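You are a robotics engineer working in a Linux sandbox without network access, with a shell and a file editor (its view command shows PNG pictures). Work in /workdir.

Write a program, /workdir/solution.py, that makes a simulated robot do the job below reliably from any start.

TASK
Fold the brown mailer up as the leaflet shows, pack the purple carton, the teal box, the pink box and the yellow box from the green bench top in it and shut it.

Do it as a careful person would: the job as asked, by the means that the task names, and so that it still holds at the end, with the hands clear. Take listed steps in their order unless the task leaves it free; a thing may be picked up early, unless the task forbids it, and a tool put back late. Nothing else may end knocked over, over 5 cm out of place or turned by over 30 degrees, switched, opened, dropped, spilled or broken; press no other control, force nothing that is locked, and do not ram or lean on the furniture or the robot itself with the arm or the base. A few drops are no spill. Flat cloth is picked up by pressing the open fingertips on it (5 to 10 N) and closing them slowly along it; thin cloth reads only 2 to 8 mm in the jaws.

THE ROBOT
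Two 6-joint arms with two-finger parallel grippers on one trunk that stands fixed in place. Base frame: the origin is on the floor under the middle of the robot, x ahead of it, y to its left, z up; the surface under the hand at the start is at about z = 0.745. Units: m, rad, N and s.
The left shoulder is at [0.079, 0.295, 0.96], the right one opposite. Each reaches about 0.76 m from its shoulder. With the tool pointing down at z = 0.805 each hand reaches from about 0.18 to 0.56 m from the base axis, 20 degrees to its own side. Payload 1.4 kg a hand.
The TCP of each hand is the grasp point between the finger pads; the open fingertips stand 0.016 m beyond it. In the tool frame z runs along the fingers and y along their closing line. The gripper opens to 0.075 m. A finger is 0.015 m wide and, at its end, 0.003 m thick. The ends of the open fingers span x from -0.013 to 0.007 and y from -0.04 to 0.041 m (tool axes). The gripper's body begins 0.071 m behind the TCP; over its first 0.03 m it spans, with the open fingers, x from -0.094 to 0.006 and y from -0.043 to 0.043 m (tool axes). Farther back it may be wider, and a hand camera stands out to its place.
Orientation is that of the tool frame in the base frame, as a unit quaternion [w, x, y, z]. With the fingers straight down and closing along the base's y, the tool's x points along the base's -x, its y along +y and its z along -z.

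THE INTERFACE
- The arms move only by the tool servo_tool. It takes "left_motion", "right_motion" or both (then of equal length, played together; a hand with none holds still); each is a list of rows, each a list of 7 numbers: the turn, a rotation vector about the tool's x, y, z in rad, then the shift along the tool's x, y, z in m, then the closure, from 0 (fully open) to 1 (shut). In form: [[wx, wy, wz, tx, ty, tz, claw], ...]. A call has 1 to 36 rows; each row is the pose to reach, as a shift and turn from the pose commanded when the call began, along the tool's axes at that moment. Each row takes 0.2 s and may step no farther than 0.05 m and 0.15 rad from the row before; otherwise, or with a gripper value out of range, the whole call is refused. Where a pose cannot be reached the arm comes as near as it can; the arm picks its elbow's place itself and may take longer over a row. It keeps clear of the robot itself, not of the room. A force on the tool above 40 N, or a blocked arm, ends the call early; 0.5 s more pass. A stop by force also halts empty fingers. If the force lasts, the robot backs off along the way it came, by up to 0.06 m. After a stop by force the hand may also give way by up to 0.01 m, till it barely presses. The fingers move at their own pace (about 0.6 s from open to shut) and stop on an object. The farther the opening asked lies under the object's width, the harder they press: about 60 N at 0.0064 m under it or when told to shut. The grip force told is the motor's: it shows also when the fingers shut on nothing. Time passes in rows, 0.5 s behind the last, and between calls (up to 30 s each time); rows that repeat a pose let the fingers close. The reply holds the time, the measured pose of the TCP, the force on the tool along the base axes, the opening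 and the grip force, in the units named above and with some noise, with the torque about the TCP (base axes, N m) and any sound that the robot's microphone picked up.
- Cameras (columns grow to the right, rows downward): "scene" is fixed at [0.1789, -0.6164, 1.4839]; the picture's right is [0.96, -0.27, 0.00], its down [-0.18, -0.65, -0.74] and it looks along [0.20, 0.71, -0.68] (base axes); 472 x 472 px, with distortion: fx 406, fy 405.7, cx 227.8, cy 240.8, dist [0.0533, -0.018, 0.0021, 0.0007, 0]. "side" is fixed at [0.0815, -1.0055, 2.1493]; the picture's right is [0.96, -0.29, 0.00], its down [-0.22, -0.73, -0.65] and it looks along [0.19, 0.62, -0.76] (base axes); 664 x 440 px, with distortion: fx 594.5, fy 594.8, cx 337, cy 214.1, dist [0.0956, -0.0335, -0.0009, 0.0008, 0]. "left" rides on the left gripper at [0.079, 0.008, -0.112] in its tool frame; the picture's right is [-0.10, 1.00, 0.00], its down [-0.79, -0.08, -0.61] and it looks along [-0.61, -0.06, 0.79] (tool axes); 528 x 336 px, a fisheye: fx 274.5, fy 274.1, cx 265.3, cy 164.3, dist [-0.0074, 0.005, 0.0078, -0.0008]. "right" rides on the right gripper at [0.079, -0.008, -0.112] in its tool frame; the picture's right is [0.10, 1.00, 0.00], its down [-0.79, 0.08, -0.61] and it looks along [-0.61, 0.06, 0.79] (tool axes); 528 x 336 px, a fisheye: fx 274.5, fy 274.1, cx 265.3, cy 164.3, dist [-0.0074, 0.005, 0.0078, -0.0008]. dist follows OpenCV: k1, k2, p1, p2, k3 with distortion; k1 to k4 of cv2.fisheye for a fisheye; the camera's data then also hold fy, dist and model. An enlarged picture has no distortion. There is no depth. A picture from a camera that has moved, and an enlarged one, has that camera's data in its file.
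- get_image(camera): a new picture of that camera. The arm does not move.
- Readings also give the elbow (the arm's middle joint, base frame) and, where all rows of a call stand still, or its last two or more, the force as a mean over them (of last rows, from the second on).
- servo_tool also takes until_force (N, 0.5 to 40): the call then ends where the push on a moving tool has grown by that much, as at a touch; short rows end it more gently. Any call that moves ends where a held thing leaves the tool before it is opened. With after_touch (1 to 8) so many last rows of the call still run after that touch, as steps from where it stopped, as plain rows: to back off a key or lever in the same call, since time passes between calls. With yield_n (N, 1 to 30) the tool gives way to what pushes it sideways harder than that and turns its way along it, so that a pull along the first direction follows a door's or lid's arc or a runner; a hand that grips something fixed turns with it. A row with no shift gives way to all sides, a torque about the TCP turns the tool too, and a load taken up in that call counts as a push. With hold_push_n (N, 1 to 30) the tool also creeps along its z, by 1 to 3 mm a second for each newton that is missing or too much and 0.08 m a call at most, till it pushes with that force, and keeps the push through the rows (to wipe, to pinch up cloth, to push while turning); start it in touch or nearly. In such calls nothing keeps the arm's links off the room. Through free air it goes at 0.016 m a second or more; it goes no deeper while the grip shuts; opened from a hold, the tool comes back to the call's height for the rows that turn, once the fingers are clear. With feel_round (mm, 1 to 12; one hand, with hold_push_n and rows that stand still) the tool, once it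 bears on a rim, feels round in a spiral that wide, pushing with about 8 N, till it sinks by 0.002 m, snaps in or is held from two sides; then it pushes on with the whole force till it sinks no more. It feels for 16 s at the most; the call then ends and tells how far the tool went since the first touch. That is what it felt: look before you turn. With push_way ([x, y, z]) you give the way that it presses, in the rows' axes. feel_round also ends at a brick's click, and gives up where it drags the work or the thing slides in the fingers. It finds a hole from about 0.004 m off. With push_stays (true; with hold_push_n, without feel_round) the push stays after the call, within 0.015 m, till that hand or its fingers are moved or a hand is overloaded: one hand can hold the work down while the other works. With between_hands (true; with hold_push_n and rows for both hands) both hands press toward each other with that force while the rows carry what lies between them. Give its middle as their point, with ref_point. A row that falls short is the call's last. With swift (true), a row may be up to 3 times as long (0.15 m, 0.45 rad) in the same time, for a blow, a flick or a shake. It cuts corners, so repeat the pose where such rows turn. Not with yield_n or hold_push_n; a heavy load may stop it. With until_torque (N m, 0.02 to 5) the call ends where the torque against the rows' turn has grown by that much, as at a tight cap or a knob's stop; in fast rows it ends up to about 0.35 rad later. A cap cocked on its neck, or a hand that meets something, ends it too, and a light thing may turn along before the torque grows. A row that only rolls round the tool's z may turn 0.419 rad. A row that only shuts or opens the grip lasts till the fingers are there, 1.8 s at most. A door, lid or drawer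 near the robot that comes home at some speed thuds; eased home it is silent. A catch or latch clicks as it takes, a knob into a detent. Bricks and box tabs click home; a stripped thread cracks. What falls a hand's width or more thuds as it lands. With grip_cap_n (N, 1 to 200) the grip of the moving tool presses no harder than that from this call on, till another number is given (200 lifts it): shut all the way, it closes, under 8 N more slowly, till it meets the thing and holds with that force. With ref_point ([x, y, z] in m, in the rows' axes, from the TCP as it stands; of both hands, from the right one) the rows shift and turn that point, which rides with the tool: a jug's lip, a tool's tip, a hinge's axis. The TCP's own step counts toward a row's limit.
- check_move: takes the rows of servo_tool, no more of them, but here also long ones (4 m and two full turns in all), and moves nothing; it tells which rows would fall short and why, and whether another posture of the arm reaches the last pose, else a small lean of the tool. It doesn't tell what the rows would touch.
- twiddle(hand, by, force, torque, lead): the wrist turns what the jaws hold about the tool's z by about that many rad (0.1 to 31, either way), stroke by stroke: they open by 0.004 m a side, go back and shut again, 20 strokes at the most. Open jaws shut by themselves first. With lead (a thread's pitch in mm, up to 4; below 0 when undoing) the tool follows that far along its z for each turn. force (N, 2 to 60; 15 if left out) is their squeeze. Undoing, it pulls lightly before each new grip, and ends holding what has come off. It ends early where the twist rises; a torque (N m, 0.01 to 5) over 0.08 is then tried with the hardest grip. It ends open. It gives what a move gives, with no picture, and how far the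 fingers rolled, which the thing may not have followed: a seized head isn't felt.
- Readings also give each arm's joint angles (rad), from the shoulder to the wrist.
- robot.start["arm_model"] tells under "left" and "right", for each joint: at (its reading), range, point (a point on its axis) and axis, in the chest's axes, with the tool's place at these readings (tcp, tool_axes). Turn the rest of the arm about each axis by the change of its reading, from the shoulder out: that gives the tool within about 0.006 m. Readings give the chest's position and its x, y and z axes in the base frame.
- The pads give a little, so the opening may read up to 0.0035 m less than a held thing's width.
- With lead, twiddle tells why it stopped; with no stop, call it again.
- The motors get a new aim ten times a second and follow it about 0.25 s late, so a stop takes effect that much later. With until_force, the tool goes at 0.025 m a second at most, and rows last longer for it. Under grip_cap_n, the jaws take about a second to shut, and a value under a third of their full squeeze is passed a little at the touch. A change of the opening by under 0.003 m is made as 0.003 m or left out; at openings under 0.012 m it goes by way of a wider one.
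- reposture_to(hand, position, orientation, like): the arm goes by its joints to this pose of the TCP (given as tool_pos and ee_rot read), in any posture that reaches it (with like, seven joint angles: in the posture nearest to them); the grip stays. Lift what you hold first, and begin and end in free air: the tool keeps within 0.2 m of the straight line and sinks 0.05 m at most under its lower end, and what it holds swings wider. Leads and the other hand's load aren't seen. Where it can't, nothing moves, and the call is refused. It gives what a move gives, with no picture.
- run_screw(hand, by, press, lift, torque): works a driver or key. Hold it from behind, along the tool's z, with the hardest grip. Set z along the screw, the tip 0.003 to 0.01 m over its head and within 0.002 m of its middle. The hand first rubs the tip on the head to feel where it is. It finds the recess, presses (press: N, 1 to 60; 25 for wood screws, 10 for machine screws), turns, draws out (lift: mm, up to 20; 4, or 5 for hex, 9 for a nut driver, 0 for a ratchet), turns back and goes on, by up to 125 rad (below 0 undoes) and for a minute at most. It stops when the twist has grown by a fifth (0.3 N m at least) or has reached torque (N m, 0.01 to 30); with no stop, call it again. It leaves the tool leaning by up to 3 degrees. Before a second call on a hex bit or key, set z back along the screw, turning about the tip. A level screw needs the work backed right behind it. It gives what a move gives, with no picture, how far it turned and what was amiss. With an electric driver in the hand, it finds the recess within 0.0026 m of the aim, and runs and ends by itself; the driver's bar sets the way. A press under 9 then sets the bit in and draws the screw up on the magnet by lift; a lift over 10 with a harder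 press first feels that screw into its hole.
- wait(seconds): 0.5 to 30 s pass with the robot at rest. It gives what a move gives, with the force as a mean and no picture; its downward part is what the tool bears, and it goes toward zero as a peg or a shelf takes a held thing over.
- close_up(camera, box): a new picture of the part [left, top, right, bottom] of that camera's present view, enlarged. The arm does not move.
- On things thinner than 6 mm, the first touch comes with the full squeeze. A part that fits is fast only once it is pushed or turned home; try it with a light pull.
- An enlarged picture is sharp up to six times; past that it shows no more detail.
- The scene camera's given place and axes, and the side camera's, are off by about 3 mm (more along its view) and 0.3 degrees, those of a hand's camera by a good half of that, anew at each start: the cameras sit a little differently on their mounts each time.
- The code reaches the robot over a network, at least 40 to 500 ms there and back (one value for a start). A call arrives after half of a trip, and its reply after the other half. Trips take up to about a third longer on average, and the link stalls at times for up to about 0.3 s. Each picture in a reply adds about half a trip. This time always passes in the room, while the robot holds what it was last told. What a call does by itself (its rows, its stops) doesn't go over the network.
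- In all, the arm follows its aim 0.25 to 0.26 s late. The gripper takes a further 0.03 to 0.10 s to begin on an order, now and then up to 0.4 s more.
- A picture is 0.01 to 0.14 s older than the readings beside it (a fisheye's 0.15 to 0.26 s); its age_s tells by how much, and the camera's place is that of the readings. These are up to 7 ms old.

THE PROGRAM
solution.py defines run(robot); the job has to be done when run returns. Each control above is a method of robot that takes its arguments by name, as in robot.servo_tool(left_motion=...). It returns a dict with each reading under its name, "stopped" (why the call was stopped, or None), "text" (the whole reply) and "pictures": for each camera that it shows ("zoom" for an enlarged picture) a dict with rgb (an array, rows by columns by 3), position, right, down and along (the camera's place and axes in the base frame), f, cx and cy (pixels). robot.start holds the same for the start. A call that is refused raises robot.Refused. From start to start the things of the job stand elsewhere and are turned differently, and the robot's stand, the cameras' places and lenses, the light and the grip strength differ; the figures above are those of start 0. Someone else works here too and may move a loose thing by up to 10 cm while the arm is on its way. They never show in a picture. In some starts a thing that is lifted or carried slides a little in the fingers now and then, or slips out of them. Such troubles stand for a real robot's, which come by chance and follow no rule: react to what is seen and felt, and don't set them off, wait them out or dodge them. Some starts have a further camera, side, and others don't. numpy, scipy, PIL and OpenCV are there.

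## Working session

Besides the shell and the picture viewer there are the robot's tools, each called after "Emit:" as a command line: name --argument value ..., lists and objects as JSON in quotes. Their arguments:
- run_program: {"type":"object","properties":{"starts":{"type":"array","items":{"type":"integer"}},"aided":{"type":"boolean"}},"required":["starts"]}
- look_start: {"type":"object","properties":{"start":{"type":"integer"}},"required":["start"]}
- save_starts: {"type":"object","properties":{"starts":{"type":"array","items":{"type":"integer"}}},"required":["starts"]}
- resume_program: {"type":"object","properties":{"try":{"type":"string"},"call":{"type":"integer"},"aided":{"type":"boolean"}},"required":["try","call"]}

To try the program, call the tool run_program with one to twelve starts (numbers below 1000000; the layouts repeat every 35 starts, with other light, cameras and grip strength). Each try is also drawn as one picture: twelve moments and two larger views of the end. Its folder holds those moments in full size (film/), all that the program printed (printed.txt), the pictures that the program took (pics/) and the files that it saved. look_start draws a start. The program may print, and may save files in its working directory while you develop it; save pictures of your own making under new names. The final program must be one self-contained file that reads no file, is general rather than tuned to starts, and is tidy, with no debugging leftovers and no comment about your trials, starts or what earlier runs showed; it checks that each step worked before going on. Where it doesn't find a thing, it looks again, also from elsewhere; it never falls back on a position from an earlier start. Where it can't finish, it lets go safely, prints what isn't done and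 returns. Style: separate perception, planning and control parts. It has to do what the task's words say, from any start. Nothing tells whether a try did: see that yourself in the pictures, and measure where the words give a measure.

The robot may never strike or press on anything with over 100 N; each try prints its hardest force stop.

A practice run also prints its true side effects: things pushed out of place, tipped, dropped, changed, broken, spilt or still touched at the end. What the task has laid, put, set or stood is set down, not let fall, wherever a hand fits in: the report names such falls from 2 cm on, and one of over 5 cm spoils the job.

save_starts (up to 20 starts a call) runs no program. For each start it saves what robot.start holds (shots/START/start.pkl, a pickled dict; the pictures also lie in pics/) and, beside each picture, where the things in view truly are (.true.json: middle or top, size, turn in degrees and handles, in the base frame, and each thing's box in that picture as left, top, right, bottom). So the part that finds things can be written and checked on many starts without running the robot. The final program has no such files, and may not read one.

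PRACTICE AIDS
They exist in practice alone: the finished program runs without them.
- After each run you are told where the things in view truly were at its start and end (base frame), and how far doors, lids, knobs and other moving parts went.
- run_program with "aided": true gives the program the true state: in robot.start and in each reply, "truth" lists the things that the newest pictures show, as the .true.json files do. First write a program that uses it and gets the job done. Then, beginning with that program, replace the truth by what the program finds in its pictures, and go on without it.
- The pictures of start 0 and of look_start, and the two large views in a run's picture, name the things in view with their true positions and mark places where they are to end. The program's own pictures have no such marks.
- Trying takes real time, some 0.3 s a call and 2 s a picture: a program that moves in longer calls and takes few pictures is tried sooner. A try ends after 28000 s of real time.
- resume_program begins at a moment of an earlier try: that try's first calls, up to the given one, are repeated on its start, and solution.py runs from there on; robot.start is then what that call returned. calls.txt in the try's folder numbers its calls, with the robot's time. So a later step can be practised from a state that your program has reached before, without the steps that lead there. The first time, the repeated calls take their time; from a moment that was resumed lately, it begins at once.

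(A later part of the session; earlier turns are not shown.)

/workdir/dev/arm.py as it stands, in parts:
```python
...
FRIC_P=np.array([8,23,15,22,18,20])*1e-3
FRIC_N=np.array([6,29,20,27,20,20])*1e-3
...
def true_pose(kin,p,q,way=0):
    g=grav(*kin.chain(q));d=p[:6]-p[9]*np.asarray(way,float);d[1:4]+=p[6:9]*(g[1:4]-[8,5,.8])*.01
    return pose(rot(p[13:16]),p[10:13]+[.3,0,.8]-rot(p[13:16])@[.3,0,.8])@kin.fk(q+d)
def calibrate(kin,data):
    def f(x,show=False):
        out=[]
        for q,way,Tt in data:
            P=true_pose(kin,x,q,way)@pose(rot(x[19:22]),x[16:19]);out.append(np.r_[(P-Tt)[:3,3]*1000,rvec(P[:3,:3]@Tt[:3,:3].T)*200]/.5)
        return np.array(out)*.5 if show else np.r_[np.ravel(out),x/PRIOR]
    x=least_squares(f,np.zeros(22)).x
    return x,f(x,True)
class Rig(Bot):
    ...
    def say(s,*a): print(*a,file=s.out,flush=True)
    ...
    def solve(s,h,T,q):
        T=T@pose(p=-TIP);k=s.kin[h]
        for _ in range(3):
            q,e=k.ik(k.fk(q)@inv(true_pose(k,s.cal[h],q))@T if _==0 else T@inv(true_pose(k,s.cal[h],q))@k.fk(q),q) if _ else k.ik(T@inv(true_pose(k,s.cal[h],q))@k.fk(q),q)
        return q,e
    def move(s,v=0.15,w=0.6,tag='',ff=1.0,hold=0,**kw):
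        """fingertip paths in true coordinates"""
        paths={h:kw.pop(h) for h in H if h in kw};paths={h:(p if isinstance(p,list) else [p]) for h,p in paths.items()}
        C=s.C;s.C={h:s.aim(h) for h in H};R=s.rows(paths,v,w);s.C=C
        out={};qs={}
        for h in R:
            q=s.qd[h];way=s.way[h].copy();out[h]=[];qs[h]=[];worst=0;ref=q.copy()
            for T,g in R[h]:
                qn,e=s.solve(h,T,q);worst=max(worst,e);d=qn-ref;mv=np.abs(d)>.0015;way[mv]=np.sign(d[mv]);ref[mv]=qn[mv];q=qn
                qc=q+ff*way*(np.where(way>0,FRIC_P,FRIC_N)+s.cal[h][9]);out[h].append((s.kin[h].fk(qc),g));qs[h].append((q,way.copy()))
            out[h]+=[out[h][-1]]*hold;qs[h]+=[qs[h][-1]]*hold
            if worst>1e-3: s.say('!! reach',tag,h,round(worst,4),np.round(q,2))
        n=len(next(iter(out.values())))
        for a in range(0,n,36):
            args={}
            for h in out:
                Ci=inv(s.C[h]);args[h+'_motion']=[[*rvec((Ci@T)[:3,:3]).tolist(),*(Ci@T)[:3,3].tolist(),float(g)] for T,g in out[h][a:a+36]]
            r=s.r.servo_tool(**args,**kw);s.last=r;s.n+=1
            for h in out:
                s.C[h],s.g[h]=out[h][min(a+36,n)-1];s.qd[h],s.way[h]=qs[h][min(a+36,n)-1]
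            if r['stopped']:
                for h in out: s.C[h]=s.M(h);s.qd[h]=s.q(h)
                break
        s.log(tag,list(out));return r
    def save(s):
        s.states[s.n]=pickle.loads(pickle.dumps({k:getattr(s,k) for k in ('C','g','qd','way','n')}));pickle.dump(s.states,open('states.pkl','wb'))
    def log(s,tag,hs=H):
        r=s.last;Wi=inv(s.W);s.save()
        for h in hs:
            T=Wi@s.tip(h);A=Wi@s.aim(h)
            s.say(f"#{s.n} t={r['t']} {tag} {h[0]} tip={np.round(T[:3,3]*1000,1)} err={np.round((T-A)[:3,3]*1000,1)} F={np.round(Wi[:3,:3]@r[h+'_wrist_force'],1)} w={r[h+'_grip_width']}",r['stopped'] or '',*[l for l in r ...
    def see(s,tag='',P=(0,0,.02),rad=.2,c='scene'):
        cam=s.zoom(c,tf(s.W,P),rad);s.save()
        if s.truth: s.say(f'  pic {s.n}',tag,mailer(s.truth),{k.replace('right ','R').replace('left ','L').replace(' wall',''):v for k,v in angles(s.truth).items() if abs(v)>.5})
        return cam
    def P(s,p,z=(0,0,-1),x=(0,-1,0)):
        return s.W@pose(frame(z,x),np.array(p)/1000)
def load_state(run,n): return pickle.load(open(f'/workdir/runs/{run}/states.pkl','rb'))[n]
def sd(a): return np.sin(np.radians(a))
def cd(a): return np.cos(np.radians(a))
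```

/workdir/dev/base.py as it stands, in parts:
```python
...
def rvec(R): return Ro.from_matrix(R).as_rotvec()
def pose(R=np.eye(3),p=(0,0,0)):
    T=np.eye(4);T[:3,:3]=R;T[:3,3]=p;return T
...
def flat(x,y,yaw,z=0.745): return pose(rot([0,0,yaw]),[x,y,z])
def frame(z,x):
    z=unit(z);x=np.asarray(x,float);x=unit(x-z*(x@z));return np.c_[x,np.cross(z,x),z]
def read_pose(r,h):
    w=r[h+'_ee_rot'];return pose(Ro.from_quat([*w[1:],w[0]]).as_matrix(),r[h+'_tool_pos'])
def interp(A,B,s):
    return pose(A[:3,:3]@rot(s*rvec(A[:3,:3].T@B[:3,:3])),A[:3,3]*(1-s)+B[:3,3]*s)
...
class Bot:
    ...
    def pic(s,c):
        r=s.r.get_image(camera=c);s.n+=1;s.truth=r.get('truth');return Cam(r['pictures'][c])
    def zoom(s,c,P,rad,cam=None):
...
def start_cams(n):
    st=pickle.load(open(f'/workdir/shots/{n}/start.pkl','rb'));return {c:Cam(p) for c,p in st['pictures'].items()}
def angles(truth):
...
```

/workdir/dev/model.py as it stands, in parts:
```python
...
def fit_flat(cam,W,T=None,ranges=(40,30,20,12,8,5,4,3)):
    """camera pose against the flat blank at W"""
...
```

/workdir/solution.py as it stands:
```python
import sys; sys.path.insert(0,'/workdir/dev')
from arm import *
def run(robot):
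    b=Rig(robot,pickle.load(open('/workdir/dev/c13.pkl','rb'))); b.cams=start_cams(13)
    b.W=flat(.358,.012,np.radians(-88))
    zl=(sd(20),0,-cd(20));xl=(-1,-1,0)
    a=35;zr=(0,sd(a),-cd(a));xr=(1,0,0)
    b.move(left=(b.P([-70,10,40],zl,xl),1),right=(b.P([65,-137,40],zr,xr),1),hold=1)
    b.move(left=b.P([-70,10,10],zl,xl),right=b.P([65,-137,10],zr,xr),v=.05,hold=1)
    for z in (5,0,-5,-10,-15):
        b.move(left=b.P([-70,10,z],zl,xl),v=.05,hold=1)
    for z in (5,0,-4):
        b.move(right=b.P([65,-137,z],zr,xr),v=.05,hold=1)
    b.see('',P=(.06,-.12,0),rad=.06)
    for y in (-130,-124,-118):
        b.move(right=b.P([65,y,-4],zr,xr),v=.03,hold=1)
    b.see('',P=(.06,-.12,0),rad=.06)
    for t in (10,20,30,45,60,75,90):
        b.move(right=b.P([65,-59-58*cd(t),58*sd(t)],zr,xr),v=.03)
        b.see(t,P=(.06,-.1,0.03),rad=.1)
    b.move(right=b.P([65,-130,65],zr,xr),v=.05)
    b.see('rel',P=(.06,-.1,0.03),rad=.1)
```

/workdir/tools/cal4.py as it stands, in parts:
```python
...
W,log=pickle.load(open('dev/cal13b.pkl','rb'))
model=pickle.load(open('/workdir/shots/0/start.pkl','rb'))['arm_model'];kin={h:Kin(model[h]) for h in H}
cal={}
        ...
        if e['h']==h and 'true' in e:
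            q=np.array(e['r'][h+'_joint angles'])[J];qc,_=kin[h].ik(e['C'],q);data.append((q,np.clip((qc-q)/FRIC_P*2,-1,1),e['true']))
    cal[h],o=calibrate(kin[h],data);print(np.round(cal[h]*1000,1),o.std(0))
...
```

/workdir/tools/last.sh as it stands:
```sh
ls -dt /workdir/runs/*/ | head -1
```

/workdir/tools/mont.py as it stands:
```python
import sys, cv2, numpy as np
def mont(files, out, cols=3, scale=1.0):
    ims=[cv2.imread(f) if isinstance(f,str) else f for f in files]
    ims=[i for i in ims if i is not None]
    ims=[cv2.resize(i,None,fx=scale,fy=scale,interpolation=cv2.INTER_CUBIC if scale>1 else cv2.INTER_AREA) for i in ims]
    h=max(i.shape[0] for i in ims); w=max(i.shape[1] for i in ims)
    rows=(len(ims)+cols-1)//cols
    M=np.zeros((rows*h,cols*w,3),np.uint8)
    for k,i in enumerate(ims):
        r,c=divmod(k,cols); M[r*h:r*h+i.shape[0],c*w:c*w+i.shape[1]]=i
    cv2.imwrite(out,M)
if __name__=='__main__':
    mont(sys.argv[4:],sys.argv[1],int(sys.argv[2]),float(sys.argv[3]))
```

View /workdir/v/a.png

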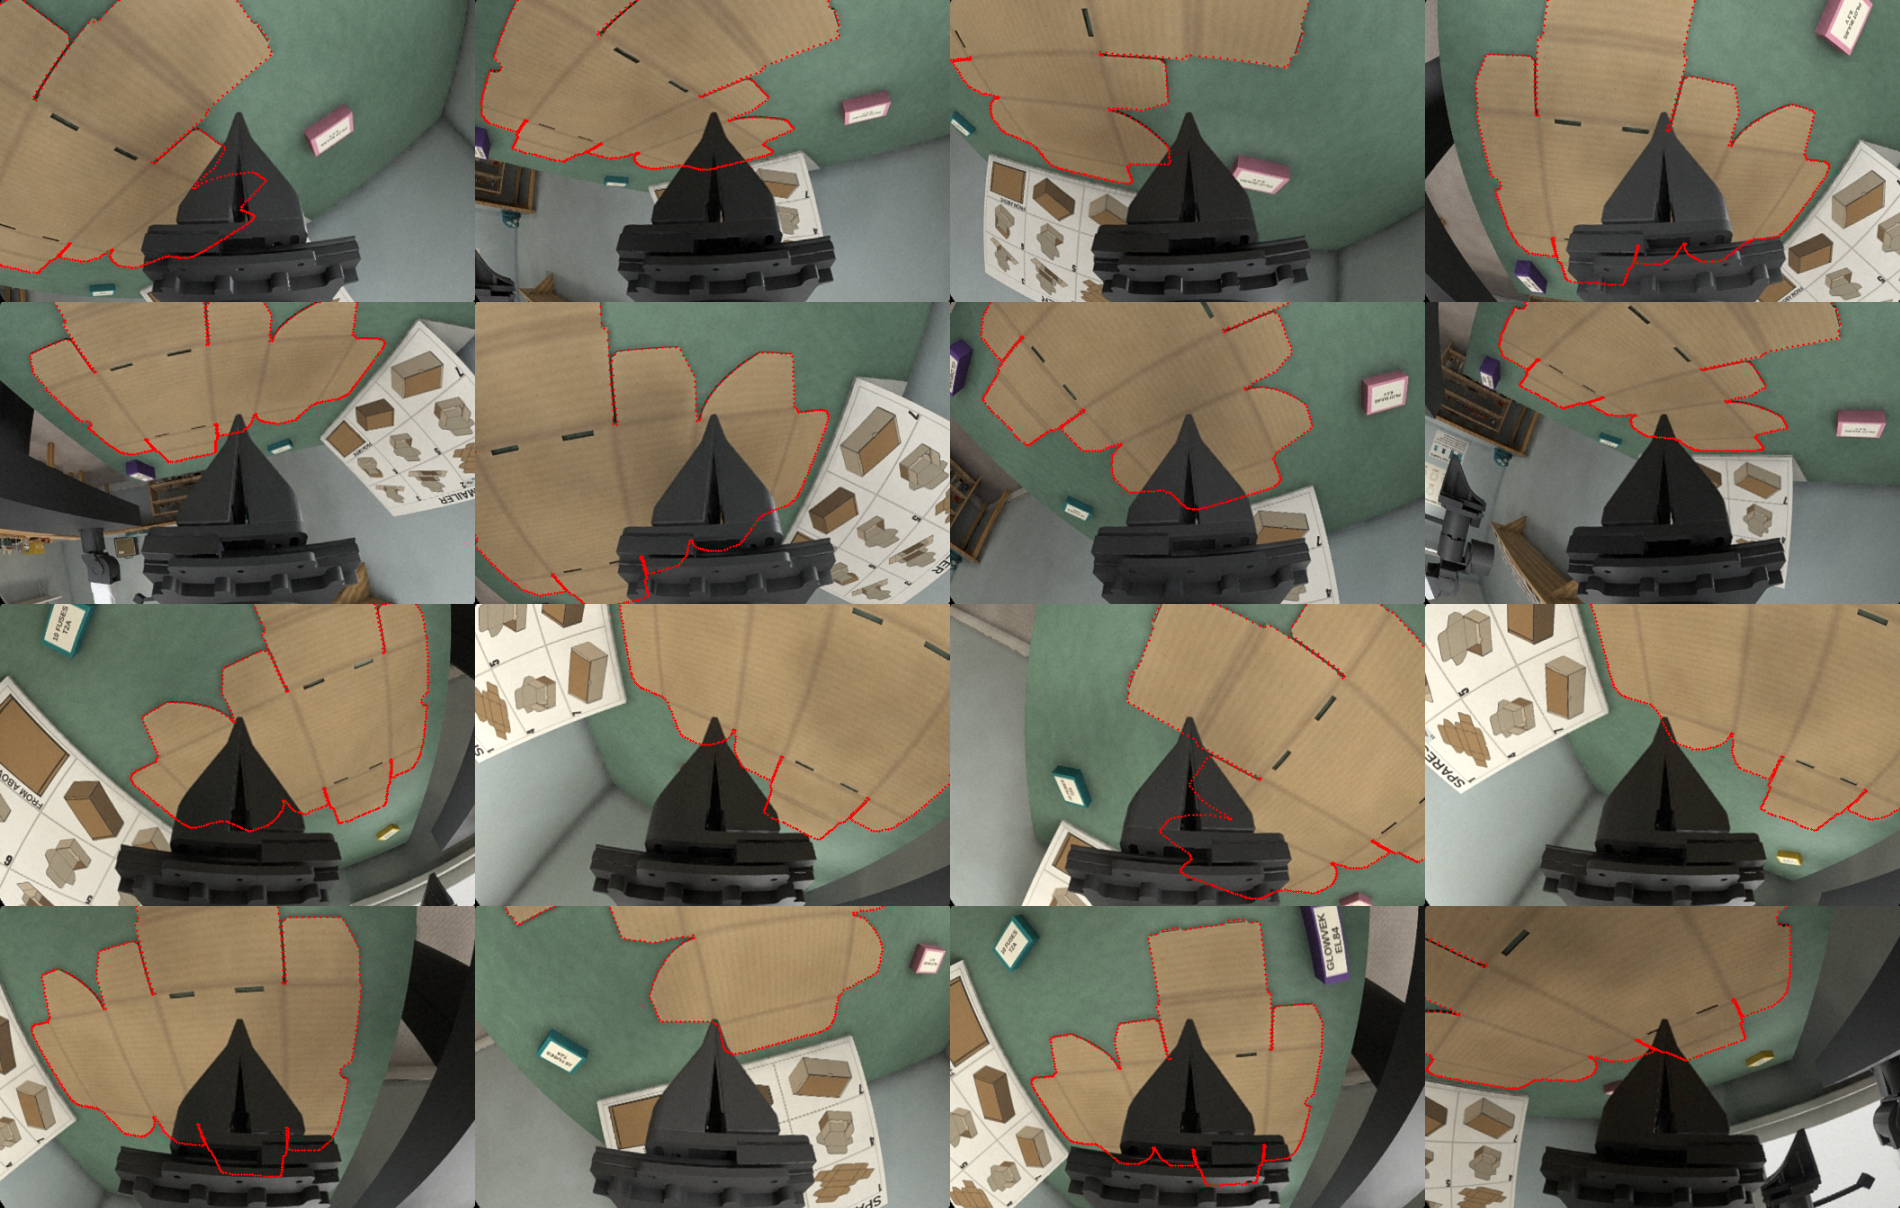

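```bash
cd /workdir; python3 - <<'E'
s=open('dev/arm.py').read()
s=s.replace("""        n=len(next(iter(out.values())))
        for a in range(0,n,36):
            args={}
            for h in out:""","""        o2={h:[] for h in out};q2={h:[] for h in out};cur=dict(s.C)
        for i in range(len(next(iter(out.values())))):
            D=[inv(cur[h])@out[h][i][0] for h in out];k=int(max(max(np.linalg.norm(d[:3,3])/.049,np.linalg.norm(rvec(d[:3,:3]))/.148) for d in D))+1
            for h in out:
                o2[h]+=[(interp(cur[h],out[h][i][0],j/k),out[h][i][1]) for j in range(1,k+1)];q2[h]+=[qs[h][i]]*k;cur[h]=out[h][i][0]
        out,qs=o2,q2
        n=len(next(iter(out.values())))
        for a in range(0,n,36):
            args={}
            for h in out:""")
s=s.replace("q,e=k.ik(k.fk(q)@inv(true_pose(k,s.cal[h],q))@T if _==0 else T@inv(true_pose(k,s.cal[h],q))@k.fk(q),q) if _ else k.ik(T@inv(true_pose(k,s.cal[h],q))@k.fk(q),q)","q,e=k.ik(T@inv(true_pose(k,s.cal[h],q))@k.fk(q),q)")
open('dev/arm.py','w').write(s)
E
cat > tools/dry.py <<'E'
import sys,os,runpy; sys.path.insert(0,'/workdir/dev')
from arm import *
class Mock:
    class Refused(Exception): pass
    def __init__(s,n,state=None):
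        s.start=pickle.load(open(f'/workdir/shots/{n}/start.pkl','rb'));s.kin={h:Kin(s.start['arm_model'][h]) for h in H}
        s.C={h:read_pose(s.start,h) for h in H};s.q={h:np.array(s.start[h+'_joint angles'])[J] for h in H};s.t=0;s.w={h:.075 for h in H};s.pics=s.start['pictures']
        if state:
            s.C=dict(state['C']);s.q=dict(state['qd']);s.start=s.reply()
    def reply(s):
        r={'stopped':None,'text':'','t':round(s.t,1)}
        for h in H:
            T=s.kin[h].fk(s.q[h]);w=Ro.from_matrix(T[:3,:3]).as_quat()
            r.update({h+'_tool_pos':T[:3,3],h+'_ee_rot':[w[3],*w[:3]],h+'_wrist_force':[0,0,0],h+'_grip_width':s.w[h],h+'_joint angles':np.insert(s.q[h],2,0)})
        return r
    def servo_tool(s,**kw):
        for h in H:
            if h+'_motion' not in kw: continue
            rows=kw[h+'_motion'];assert 1<=len(rows)<=36;C=s.C[h]
            for r in rows:
                T=C@pose(rot(r[:3]),r[3:6]);D=inv(s.C[h])@T;assert np.linalg.norm(D[:3,3])<=.05 and np.linalg.norm(rvec(D[:3,:3]))<=.15
                s.C[h]=T;q,_=s.kin[h].ik(T,s.q[h]);s.q[h]=np.clip(s.q[h],q-FRIC_P,q+FRIC_N);s.w[h]=.075*(1-r[6])
        s.t+=len(rows)*.2+.7
        return s.reply()
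    def wait(s,seconds): return s.reply()
    def close_up(s,**k): return {'pictures':{'zoom':s.pics['scene']}}
    def get_image(s,camera): return {'pictures':{camera:s.pics[camera]}}
if __name__=='__main__':
    os.makedirs('/tmp/dry',exist_ok=True);os.chdir('/tmp/dry')
    m=runpy.run_path('/workdir/solution.py')
    st=load_state(*m['RESUME']) if m.get('RESUME') else None
    m['run'](Mock(int(sys.argv[1]),st))
    L=open('log.txt').read().split('\n');print('\n'.join([l for l in L if '!!' in l or len(sys.argv)>2]+L[-2:]))
E
cat > tools/show.sh <<'E'
cd /workdir; rm -f v/a.png; R=$(sh tools/last.sh); cat $R/log.txt; python3 tools/mont.py v/a.png ${1:-4} ${2:-0.8} $(ls $R/pics/*.png | grep -v /000_)
E
python3 tools/dry.py 13
```

```text
#30 t=28.9  r tip=[  65. -130.   65.] err=[ 0. -0. -0.] F=[0. 0. 0.] w=0.0 
```

Emit:
run_program --starts '[13]' --aided true

```text
start 13: the program ran to its end; ended at 36 s after 31 calls; force stops 0; side effects: none; picture: runs/009_start13/film.png
truly, at the start (base frame, m): brown mailer middle [0.358, 0.012, 0.746], turned -88.0 degrees; purple carton middle [0.248, -0.214, 0.759], turned -167.0 degrees; brown mailer inside top [0.362, 0.012, 0.748], turned -88.0 degrees; teal box middle [0.576, -0.26, 0.753], turned 118.0 degrees; pink box middle [0.549, 0.268, 0.753], turned 174.0 degrees; yellow box middle [0.283, 0.4, 0.753], turned -53.0 degrees; brown mailer right front ear middle [0.27, -0.112, 0.746], turned to -0.0 degrees (shut 90.0, open 0.0); brown mailer right outer wall middle [0.362, -0.121, 0.746], turned to -0.0 degrees (shut 90.0, open 0.0); brown mailer right wall top middle [0.363, -0.158, 0.746], turned to 0.0 degrees (shut 90.0, open 0.0); brown mailer front wall middle [0.266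, 0.009, 0.746], turned to 0.0 degrees (shut 90.0, open 0.0); brown mailer right inner wall middle [0.364, -0.195, 0.746], turned to 0.0 degrees (shut 90.0, open 0.0); brown mailer right back ear middle [0.453, -0.107, 0.746], turned to 0.0 degrees (shut 90.0, open 0.0); brown mailer back wall middle [0.451, 0.014, 0.746], turned to -0.0 degrees (shut 90.0, open 0.0); brown mailer left front ear middle [0.263, 0.131, 0.746], turned to -0.0 degrees (shut 90.0, open 0.0); brown mailer left outer wall middle [0.355, 0.144, 0.746], turned to -0.0 degrees (shut 90.0, open 0.0); brown mailer left wall top middle [0.354, 0.182, 0.746], turned to 0.0 degrees (shut 90.0, open 0.0)
truly, at the end (base frame, m): brown mailer middle [0.358, 0.012, 0.746], turned -88.0 degrees; purple carton middle [0.248, -0.214, 0.759], turned -167.0 degrees; brown mailer inside top [0.362, 0.012, 0.748], turned -88.0 degrees; teal box middle [0.576, -0.26, 0.753], turned 118.0 degrees; pink box middle [0.549, 0.268, 0.753], turned 174.0 degrees; yellow box middle [0.283, 0.4, 0.753], turned -53.0 degrees; brown mailer left outer wall middle [0.355, 0.144, 0.746], turned to -0.0 degrees (shut 90.0, open 0.0); brown mailer left front ear middle [0.263, 0.131, 0.746], turned to -0.0 degrees (shut 90.0, open 0.0); brown mailer left wall top middle [0.354, 0.182, 0.746], turned to 0.0 degrees (shut 90.0, open 0.0); brown mailer left inner wall middle [0.353, 0.218, 0.746], turned to 0.0 degrees (shut 90.0, open 0.0); brown mailer left back ear middle [0.447, 0.135, 0.746], turned to 0.0 degrees (shut 90.0, open 0.0); brown mailer right front ear middle [0.27, -0.112, 0.746], turned to -0.0 degrees (shut 90.0, open 0.0); brown mailer front wall middle [0.266, 0.009, 0.746], turned to 0.0 degrees (shut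 90.0, open 0.0); brown mailer back wall middle [0.451, 0.014, 0.746], turned to -0.0 degrees (shut 90.0, open 0.0); brown mailer right outer wall middle [0.362, -0.121, 0.746], turned to -0.0 degrees (shut 90.0, open 0.0); brown mailer right wall top middle [0.363, -0.158, 0.746], turned to 0.0 degrees (shut 90.0, open 0.0)
truly, parts that move: brown mailer right front ear turns from 90 (shut) to 0 (open) degrees: -0 at the start, -0 to -0 on the way, -0 at the end; brown mailer right outer wall turns from 90 (shut) to 0 (open) degrees: -0 at the start, -0 to -0 on the way, -0 at the end; brown mailer right wall top turns from 90 (shut) to 0 (open) degrees: 0 at the start, 0 to 0 on the way, 0 at the end; brown mailer front wall turns from 90 (shut) to 0 (open) degrees: 0 at the start, 0 to 0 on the way, 0 at the end; brown mailer right inner wall turns from 90 (shut) to 0 (open) degrees: 0 at the start, 0 to 0 on the way, 0 at the end; brown mailer right back ear turns from 90 (shut) to 0 (open) degrees: 0 at the start, 0 to 0 on the way, 0 at the end; brown mailer back wall turns from 90 (shut) to 0 (open) degrees: -0 at the start, -0 to -0 on the way, -0 at the end; brown mailer left front ear turns from 90 (shut) to 0 (open) degrees: -0 at the start, -0 to -0 on the way, -0 at the end
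```

```bash
sh /workdir/tools/show.sh
```

```text
#1 t=3.4  l tip=[-80.   -8.   79.8] err=[-10.  -18.   39.8] F=[ 0.6 -0.   2.3] w=0.0 
#1 t=3.4  r tip=[  73.7 -115.    73.2] err=[ 8.7 22.  33.2] F=[0.5 0.1 2.1] w=0.0 
#2 t=5.0  l tip=[-85.9 -20.3  43.2] err=[-15.9 -30.3  33.2] F=[ 1.5 -0.9  2.6] w=0.0 
#2 t=5.0  r tip=[  68.9 -115.    45.4] err=[ 3.9 22.  35.4] F=[-0.7  0.9  2.9] w=0.0 
#3 t=6.2  l tip=[-85.2 -19.1  38.7] err=[-15.2 -29.1  33.7] F=[ 1.3 -1.5  3.6] w=0.0 
#4 t=7.5  l tip=[-87.1 -19.1  33.9] err=[-17.1 -29.1  33.9] F=[ 1.1 -0.6  3.7] w=0.0 
#5 t=8.7  l tip=[-88.  -18.4  28.8] err=[-18.  -28.4  33.8] F=[ 0.3 -2.2  4. ] w=0.0 
#6 t=10.0  l tip=[-88.3 -19.5  23.8] err=[-18.3 -29.5  33.8] F=[ 0.3 -0.3  2.9] w=0.0 
#7 t=11.2  l tip=[-88.8 -20.1  19.7] err=[-18.8 -30.1  34.7] F=[ 1.3 -0.8  3.1] w=0.0 
#8 t=12.5  r tip=[  69.2 -116.7   41.2] err=[ 4.2 20.3 36.2] F=[-0.4  1.7  3.1] w=0.0 
#9 t=13.7  r tip=[  67.7 -116.7   37.1] err=[ 2.7 20.3 37.1] F=[0.  0.7 2.9] w=0.0 
#10 t=14.9  r tip=[  67.4 -117.5   33. ] err=[ 2.4 19.5 37. ] F=[0.3 1.1 3.4] w=0.0 
  pic 11  ([0.358, 0.012, 0.746], -88.0, 0) {}
#12 t=16.9  r tip=[  66.9 -106.3   30.1] err=[ 1.9 23.7 34.1] F=[ 4.6 -2.9  2.4] w=0.0 
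#13 t=18.1  r tip=[ 68.9 -99.8  29.2] err=[ 3.9 24.2 33.2] F=[ 4.9 -4.   2.3] w=0.0 
#14 t=19.3  r tip=[ 70.8 -93.6  29.3] err=[ 5.8 24.4 33.4] F=[ 3.1 -2.8  3. ] w=0.0 
  pic 15  ([0.358, 0.012, 0.746], -88.0, 0) {}
#16 t=21.2  r tip=[ 76.  -88.4  42. ] err=[11.  27.7 31.9] F=[-0.5 -0.9 -4.1] w=0.0 
  pic 17 10 ([0.358, 0.012, 0.746], -88.0, 0) {}
#18 t=22.9  r tip=[ 76.9 -87.3  51.7] err=[11.9 26.2 31.8] F=[-1.  -1.7 -4.3] w=0.0 
  pic 19 20 ([0.358, 0.012, 0.746], -88.0, 0) {}
#20 t=24.6  r tip=[ 81.4 -82.7  61. ] err=[16.4 26.6 32. ] F=[-0.3 -1.9 -3.3] w=0.0 
  pic 21 30 ([0.358, 0.012, 0.746], -88.0, 0) {}
#22 t=26.4  r tip=[ 86.5 -72.3  73.1] err=[21.5 27.7 32.1] F=[-0.7 -0.8 -3. ] w=0.0 
  pic 23 45 ([0.358, 0.012, 0.746], -88.0, 0) {}
#24 t=28.4  r tip=[ 92.4 -61.3  79.3] err=[27.4 26.7 29. ] F=[-0.2 -0.7 -4.4] w=0.0 
  pic 25 60 ([0.358, 0.012, 0.746], -88.0, 0) {}
#26 t=30.3  r tip=[ 99.6 -49.6  83.1] err=[34.6 24.4 27. ] F=[-0.7 -0.1 -5.6] w=0.0 
  pic 27 75 ([0.358, 0.012, 0.746], -88.0, 0) {}
#28 t=32.2  r tip=[103.6 -36.3  82.9] err=[38.6 22.7 25. ] F=[ 4.1 -4.9  1.1] w=0.0 
  pic 29 90 ([0.358, 0.012, 0.746], -88.0, 0) {}
#30 t=35.2  r tip=[  81.3 -105.8   97.6] err=[16.3 24.2 32.5] F=[-2.6  3.4 -2.7] w=0.0 
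  pic 31 rel ([0.358, 0.012, 0.746], -88.0, 0) {}
```

View /workdir/v/a.png

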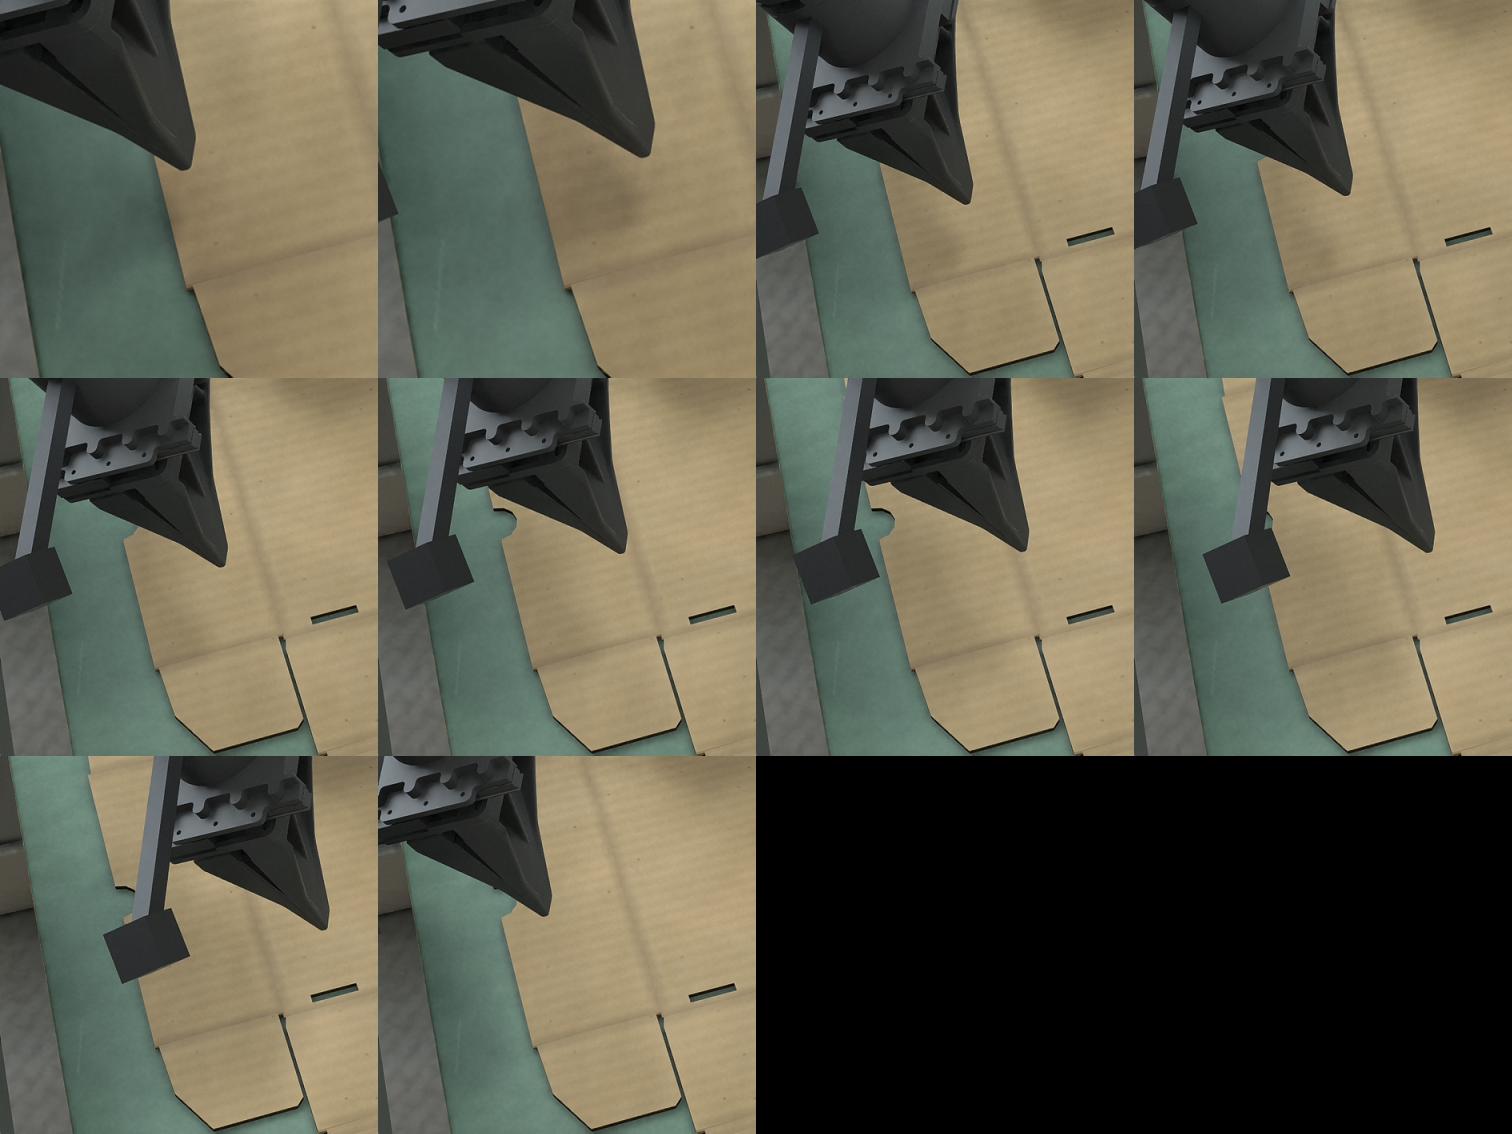

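```bash
cd /workdir; python3 - <<'E'
s=open('dev/arm.py').read()
s=s.replace("""*[l for l in r['text'].split('\\n') if 'sound' in l or 'click' in l])""","""*[l for l in r['text'].split('\\n') if not l.startswith(('t:','left_','right_','left joints','right joints','chest')) and l not in (r['stopped'] or '')])""")
open('dev/arm.py','w').write(s)
E
cat > solution.py <<'E'
import sys; sys.path.insert(0,'/workdir/dev')
from arm import *
def run(robot):
    b=Rig(robot,pickle.load(open('/workdir/dev/c13.pkl','rb'))); b.cams=start_cams(13)
    b.W=flat(.358,.012,np.radians(-88))
    zl=(sd(20),0,-cd(20));xl=(-1,-1,0)
    a=35;zr=(0,sd(a),-cd(a));xr=(1,0,0)
    b.move(left=(b.P([-170,10,140],zl,xl),1),right=(b.P([165,-137,140],zr,xr),1),hold=1)
    b.move(left=(b.P([-70,10,40],zl,xl),1),hold=1)
    b.move(right=(b.P([165,-137,40],zr,xr),1),hold=1)
    for x in (130,100,80,65):
        r=b.move(right=(b.P([x,-137,40],zr,xr),1),hold=1)
    b.say(r['text'])
    b.see('',P=(.0,-.1,0.13),rad=.3)
    b.see('',P=(.0,-.1,0.13),rad=.3,c='side')
E
```

```text
(no output)
```

Emit:
run_program --starts '[13]'

```text
start 13: the program ran to its end; ended at 14 s after 9 calls; force stops 0; side effects: none; picture: runs/010_start13/film.png
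truly, at the start (base frame, m): brown mailer middle [0.358, 0.012, 0.746], turned -88.0 degrees; purple carton middle [0.248, -0.214, 0.759], turned -167.0 degrees; brown mailer inside top [0.362, 0.012, 0.748], turned -88.0 degrees; teal box middle [0.576, -0.26, 0.753], turned 118.0 degrees; pink box middle [0.549, 0.268, 0.753], turned 174.0 degrees; yellow box middle [0.283, 0.4, 0.753], turned -53.0 degrees; brown mailer right front ear middle [0.27, -0.112, 0.746], turned to -0.0 degrees (shut 90.0, open 0.0); brown mailer right outer wall middle [0.362, -0.121, 0.746], turned to -0.0 degrees (shut 90.0, open 0.0); brown mailer right wall top middle [0.363, -0.158, 0.746], turned to 0.0 degrees (shut 90.0, open 0.0); brown mailer front wall middle [0.266, 0.009, 0.746], turned to 0.0 degrees (shut 90.0, open 0.0); brown mailer right inner wall middle [0.364, -0.195, 0.746], turned to 0.0 degrees (shut 90.0, open 0.0); brown mailer right back ear middle [0.453, -0.107, 0.746], turned to 0.0 degrees (shut 90.0, open 0.0); brown mailer back wall middle [0.451, 0.014, 0.746], turned to -0.0 degrees (shut 90.0, open 0.0); brown mailer left front ear middle [0.263, 0.131, 0.746], turned to -0.0 degrees (shut 90.0, open 0.0); brown mailer left outer wall middle [0.355, 0.144, 0.746], turned to -0.0 degrees (shut 90.0, open 0.0); brown mailer left wall top middle [0.354, 0.182, 0.746], turned to 0.0 degrees (shut 90.0, open 0.0)
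truly, at the end (base frame, m): brown mailer middle [0.358, 0.012, 0.746], turned -88.0 degrees; purple carton middle [0.248, -0.214, 0.759], turned -167.0 degrees; brown mailer inside top [0.362, 0.012, 0.748], turned -88.0 degrees; teal box middle [0.576, -0.26, 0.753], turned 118.0 degrees; pink box middle [0.549, 0.268, 0.753], turned 174.0 degrees; yellow box middle [0.283, 0.4, 0.753], turned -53.0 degrees; brown mailer left outer wall middle [0.355, 0.144, 0.746], turned to -0.0 degrees (shut 90.0, open 0.0); brown mailer left back ear middle [0.447, 0.135, 0.746], turned to 0.0 degrees (shut 90.0, open 0.0); brown mailer left wall top middle [0.354, 0.182, 0.746], turned to 0.0 degrees (shut 90.0, open 0.0); brown mailer right front ear middle [0.27, -0.112, 0.746], turned to -0.0 degrees (shut 90.0, open 0.0); brown mailer front wall middle [0.266, 0.009, 0.746], turned to 0.0 degrees (shut 90.0, open 0.0); brown mailer back wall middle [0.451, 0.014, 0.746], turned to -0.0 degrees (shut 90.0, open 0.0); brown mailer left front ear middle [0.263, 0.131, 0.746], turned to -0.0 degrees (shut 90.0, open 0.0); brown mailer left inner wall middle [0.353, 0.218, 0.746], turned to 0.0 degrees (shut 90.0, open 0.0); brown mailer right outer wall middle [0.362, -0.121, 0.746], turned to -0.0 degrees (shut 90.0, open 0.0); brown mailer left lid wing middle [0.54, 0.129, 0.746], turned to 0.0 degrees (shut 90.0, open 0.0)
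truly, parts that move: brown mailer right front ear turns from 90 (shut) to 0 (open) degrees: -0 at the start, -0 to -0 on the way, -0 at the end; brown mailer right outer wall turns from 90 (shut) to 0 (open) degrees: -0 at the start, -0 to -0 on the way, -0 at the end; brown mailer right wall top turns from 90 (shut) to 0 (open) degrees: 0 at the start, 0 to 0 on the way, 0 at the end; brown mailer front wall turns from 90 (shut) to 0 (open) degrees: 0 at the start, 0 to 0 on the way, 0 at the end; brown mailer right inner wall turns from 90 (shut) to 0 (open) degrees: 0 at the start, 0 to 0 on the way, 0 at the end; brown mailer right back ear turns from 90 (shut) to 0 (open) degrees: 0 at the start, 0 to 0 on the way, 0 at the end; brown mailer back wall turns from 90 (shut) to 0 (open) degrees: -0 at the start, -0 to -0 on the way, -0 at the end; brown mailer left front ear turns from 90 (shut) to 0 (open) degrees: -0 at the start, -0 to -0 on the way, -0 at the end
```

```bash
sh /workdir/tools/show.sh 2 1.2
```

```text
#1 t=4.2  l tip=[-168.6    9.4  138.5] err=[ 1.4 -0.6 -1.5] F=[ 0.8 -0.2  2.3] w=0.0 
#1 t=4.2  r tip=[ 162.3 -137.3  142. ] err=[-2.7 -0.3  2. ] F=[-3.9  1.5  0.2] w=0.0 
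#2 t=6.2  l tip=[-69.   10.1  35.7] err=[ 1.   0.1 -4.3] F=[-3.1 -5.6  0.9] w=0.0 
#3 t=7.7  r tip=[ 168.5 -138.7   75. ] err=[ 3.5 -1.7 35. ] F=[-0.5  0.4  3.5] w=0.0  right hand out of reach, approached as far as the arm can: row 3 (row 3: the arm would meet the robot's body; short by 0.012 m and 0.0 rad)
#4 t=9.1  r tip=[ 126.4 -136.5   74.1] err=[-3.6  0.5 34.1] F=[5.2 2.1 2.1] w=0.0 
#5 t=10.3  r tip=[  93.2 -135.1   74.9] err=[-6.8  1.9 34.9] F=[3.6 0.2 0.9] w=0.0 
#6 t=11.6  r tip=[  74.4 -135.    73.8] err=[-5.6  2.  33.8] F=[3.6 1.4 0.9] w=0.0 
#7 t=12.8  r tip=[  61.4 -136.3   74.3] err=[-3.6  0.7 34.3] F=[5.5 1.4 0.5] w=0.0 
t: 12.8
left_tool_pos: [0.3691, 0.0888, 0.7959]
left_ee_rot: [0.044, 0.358, 0.92, -0.156]
left_wrist_force: [-5.0, 3.4, 1.2]
left_wrist_torque: [-0.04, 0.11, -0.11]
left_grip_width: 0.0
left_grip_force: 43.4
left_joint angles: [0.494, 0.621, 0.0, 1.773, 0.616, 1.271, -0.227]
left_elbow: [0.2128, 0.218, 1.175]
right_tool_pos: [0.2227, -0.0602, 0.8348]
right_ee_rot: [-0.194, 0.695, -0.658, 0.218]
right_wrist_force: [1.6, -5.4, 0.5]
right_wrist_torque: [0.11, 0.07, 0.1]
right_grip_width: 0.0
right_grip_force: 44.6
right_joint angles: [1.337, 0.295, 0.0, 2.248, 0.463, 2.149, -0.328]
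right_elbow: [0.082, -0.2061, 1.213]
right joints allow a turn about the tool's z of: [2.443, 0.0]
chest position: [0.0, -0.0, 0.96]
chest axes: [[1.0, 0.0, 0.0], [0.0, 1.0, 0.0], [0.0, 0.0, 1.0]]
```

View /workdir/v/a.png

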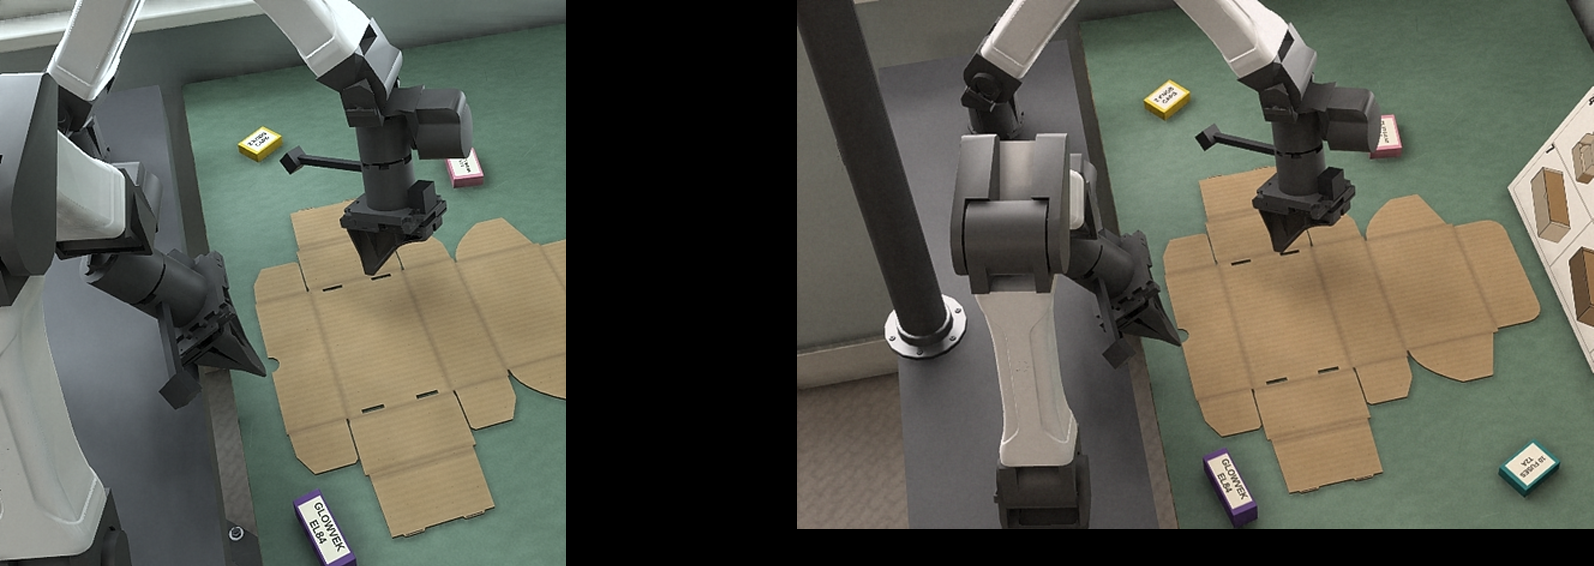

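```bash
cd /workdir; cat >> dev/arm.py <<'E'
DOWN=frame([0,0,-1],[-1,0,0])
def auto_cal(b,n=8):
    views=[(.00,.15,.90,0,0,0),(.10,.14,.84,-.5,-.3,1.4),(-.02,.17,.83,-.6,0,1.5),(.06,.12,.83,0,-.5,.7),(-.03,.13,.85,0,0,-.1),(.08,.18,.88,-.3,-.6,0),(.0,.19,.82,.15,-.1,1.2),(.04,.12,.86,-.7,-.2,.6)]
    data={h:[] for h in H};c=b.W[:3,3];cx=np.clip(c[0],.36,.42);cy=np.clip(c[1],-.05,.08)
    for dx,dy,z,rx,ry,rz in views[:n]:
        T={h:(pose(rot([rx*sg,ry,0])@rot([0,0,-sg*rz])@DOWN,[cx+dx,cy+sg*dy,z]),1) for h,sg in(('left',1),('right',-1))}
        b.move(**T,hold=1,v=.2,w=.7,tag='cal')
        for h in H:
            cam=b.pic(h);Tc,k,res=fit_flat(cam,b.W);Tt=Tc@inv(cam.T)@b.M(h);b.say(h,k,round(res,2))
            if k>60 and res<.5: data[h].append((b.q(h),b.way[h].copy(),Tt))
    cal={}
    for h in H:
        cal[h],o=calibrate(b.kin[h],data[h]);b.say(np.round(cal[h]*1000,1),o.std(0))
    pickle.dump(data,open('caldata.pkl','wb'));pickle.dump(cal,open('cal.pkl','wb'));b.cal=cal;b.save()
E
cat > solution.py <<'E'
import sys; sys.path.insert(0,'/workdir/dev')
from arm import *
def run(robot):
    b=Rig(robot,{h:np.zeros(22) for h in H}); b.cams=start_cams(24)
    b.W=flat(.458,-.006,np.radians(-87))
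    auto_cal(b)
    zl=(sd(20),0,-cd(20));xl=(-1,-1,0)
    a=35;zr=(0,sd(a),-cd(a));xr=(1,0,0)
    b.move(left=(b.P([-70,10,40],zl,xl),1),right=(b.P([65,-137,40],zr,xr),1),hold=1)
    b.move(left=b.P([-70,10,10],zl,xl),right=b.P([65,-137,10],zr,xr),v=.05,hold=1)
    for z in (5,0,-5,-10,-15):
        b.move(left=b.P([-70,10,z],zl,xl),v=.05,hold=1)
    for z in (5,0,-4):
        b.move(right=b.P([65,-137,z],zr,xr),v=.05,hold=1)
    b.see('',P=(.06,-.12,0),rad=.06)
    for y in (-130,-124,-118):
        b.move(right=b.P([65,y,-4],zr,xr),v=.03,hold=1)
    b.see('',P=(.06,-.12,0),rad=.06)
    for t in (10,20,30,45,60,75,90):
        b.move(right=b.P([65,-59-58*cd(t),58*sd(t)],zr,xr),v=.03)
        b.see(t,P=(.06,-.1,0.03),rad=.1)
    b.move(right=b.P([65,-130,65],zr,xr),v=.05)
    b.see('rel',P=(.06,-.1,0.03),rad=.1)
E
cat > tools/show.sh <<'E'
cd /workdir; rm -f v/a.png; R=$(sh tools/last.sh); cat $R/log.txt; python3 tools/mont.py v/a.png ${1:-4} ${2:-0.8} $(ls $R/pics/*${3:-zoom}.png | grep -v /000_)
E
python3 tools/dry.py 24
```

```text
#54 t=50.3  r tip=[  65. -130.   65.] err=[ 0. -0. -0.] F=[0. 0. 0.] w=0.0 
```

Emit:
run_program --starts '[24]' --aided true

```text
start 24: the program ran to its end; ended at 78 s after 55 calls; force stops 1, the hardest at 40 N; side effects: post box is still touched; picture: runs/011_start24/film.png
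truly, at the start (base frame, m): brown mailer middle [0.458, -0.006, 0.746], turned -87.0 degrees; purple carton middle [0.341, -0.218, 0.759], turned -82.0 degrees; brown mailer inside top [0.462, -0.006, 0.748], turned -87.0 degrees; teal box middle [0.63, -0.205, 0.753], turned -29.0 degrees; pink box middle [0.526, 0.39, 0.753], turned -1.0 degrees; yellow box middle [0.625, 0.235, 0.753], turned 108.0 degrees; brown mailer right front ear middle [0.373, -0.132, 0.746], turned to -0.0 degrees (shut 90.0, open 0.0); brown mailer front wall middle [0.366, -0.011, 0.746], turned to 0.0 degrees (shut 90.0, open 0.0); brown mailer right outer wall middle [0.465, -0.139, 0.746], turned to -0.0 degrees (shut 90.0, open 0.0); brown mailer right wall top middle [0.467, -0.176, 0.746], turned to 0.0 degrees (shut 90.0, open 0.0); brown mailer left front ear middle [0.36, 0.11, 0.746], turned to -0.0 degrees (shut 90.0, open 0.0); brown mailer right inner wall middle [0.469, -0.213, 0.746], turned to 0.0 degrees (shut 90.0, open 0.0); brown mailer left outer wall middle [0.451, 0.126, 0.746], turned to -0.0 degrees (shut 90.0, open 0.0); brown mailer right back ear middle [0.556, -0.123, 0.746], turned to 0.0 degrees (shut 90.0, open 0.0); brown mailer back wall middle [0.551, -0.001, 0.746], turned to -0.0 degrees (shut 90.0, open 0.0); brown mailer left inner wall middle [0.447, 0.2, 0.746], turned to 0.0 degrees (shut 90.0, open 0.0)
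truly, at the end (base frame, m): brown mailer middle [0.461, -0.007, 0.746], turned -86.0 degrees; purple carton middle [0.341, -0.218, 0.759], turned -82.0 degrees; brown mailer inside top [0.465, -0.006, 0.748], turned -86.0 degrees; teal box middle [0.63, -0.205, 0.753], turned -29.0 degrees; pink box middle [0.526, 0.39, 0.753], turned -1.0 degrees; yellow box middle [0.625, 0.235, 0.753], turned 108.0 degrees; brown mailer left outer wall middle [0.451, 0.125, 0.747], turned to 0.0 degrees (shut 90.0, open 0.0); brown mailer left wall top middle [0.448, 0.163, 0.747], turned to -0.0 degrees (shut 90.0, open 0.0); brown mailer left back ear middle [0.543, 0.121, 0.747], turned to 0.0 degrees (shut 90.0, open 0.0); brown mailer right front ear middle [0.378, -0.134, 0.747], turned to 0.1 degrees (shut 90.0, open 0.0); brown mailer left front ear middle [0.361, 0.108, 0.747], turned to 0.0 degrees (shut 90.0, open 0.0); brown mailer back wall middle [0.554, 0.0, 0.746], turned to -0.0 degrees (shut 90.0, open 0.0); brown mailer front wall middle [0.368, -0.013, 0.747], turned to 0.0 degrees (shut 90.0, open 0.0); brown mailer left inner wall middle [0.446, 0.199, 0.747], turned to -0.0 degrees (shut 90.0, open 0.0); brown mailer right outer wall middle [0.47, -0.139, 0.747], turned to 0.0 degrees (shut 90.0, open 0.0); brown mailer left lid wing middle [0.637, 0.119, 0.747], turned to 0.0 degrees (shut 90.0, open 0.0)
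truly, parts that move: brown mailer right front ear turns from 90 (shut) to 0 (open) degrees: -0 at the start, -0 to 0.1 on the way, 0.1 at the end; brown mailer front wall turns from 90 (shut) to 0 (open) degrees: 0 at the start, 0 to 0 on the way, 0 at the end; brown mailer right outer wall turns from 90 (shut) to 0 (open) degrees: -0 at the start, -0 to -0 on the way, 0 at the end; brown mailer right wall top turns from 90 (shut) to 0 (open) degrees: 0 at the start, 0 to 0 on the way, -0 at the end; brown mailer left front ear turns from 90 (shut) to 0 (open) degrees: -0 at the start, -0 to -0 on the way, 0 at the end; brown mailer right inner wall turns from 90 (shut) to 0 (open) degrees: 0 at the start, 0 to 0 on the way, 0 at the end; brown mailer left outer wall turns from 90 (shut) to 0 (open) degrees: -0 at the start, -0 to -0 on the way, 0 at the end; brown mailer right back ear turns from 90 (shut) to 0 (open) degrees: 0 at the start, 0 to 0 on the way, 0 at the end
```

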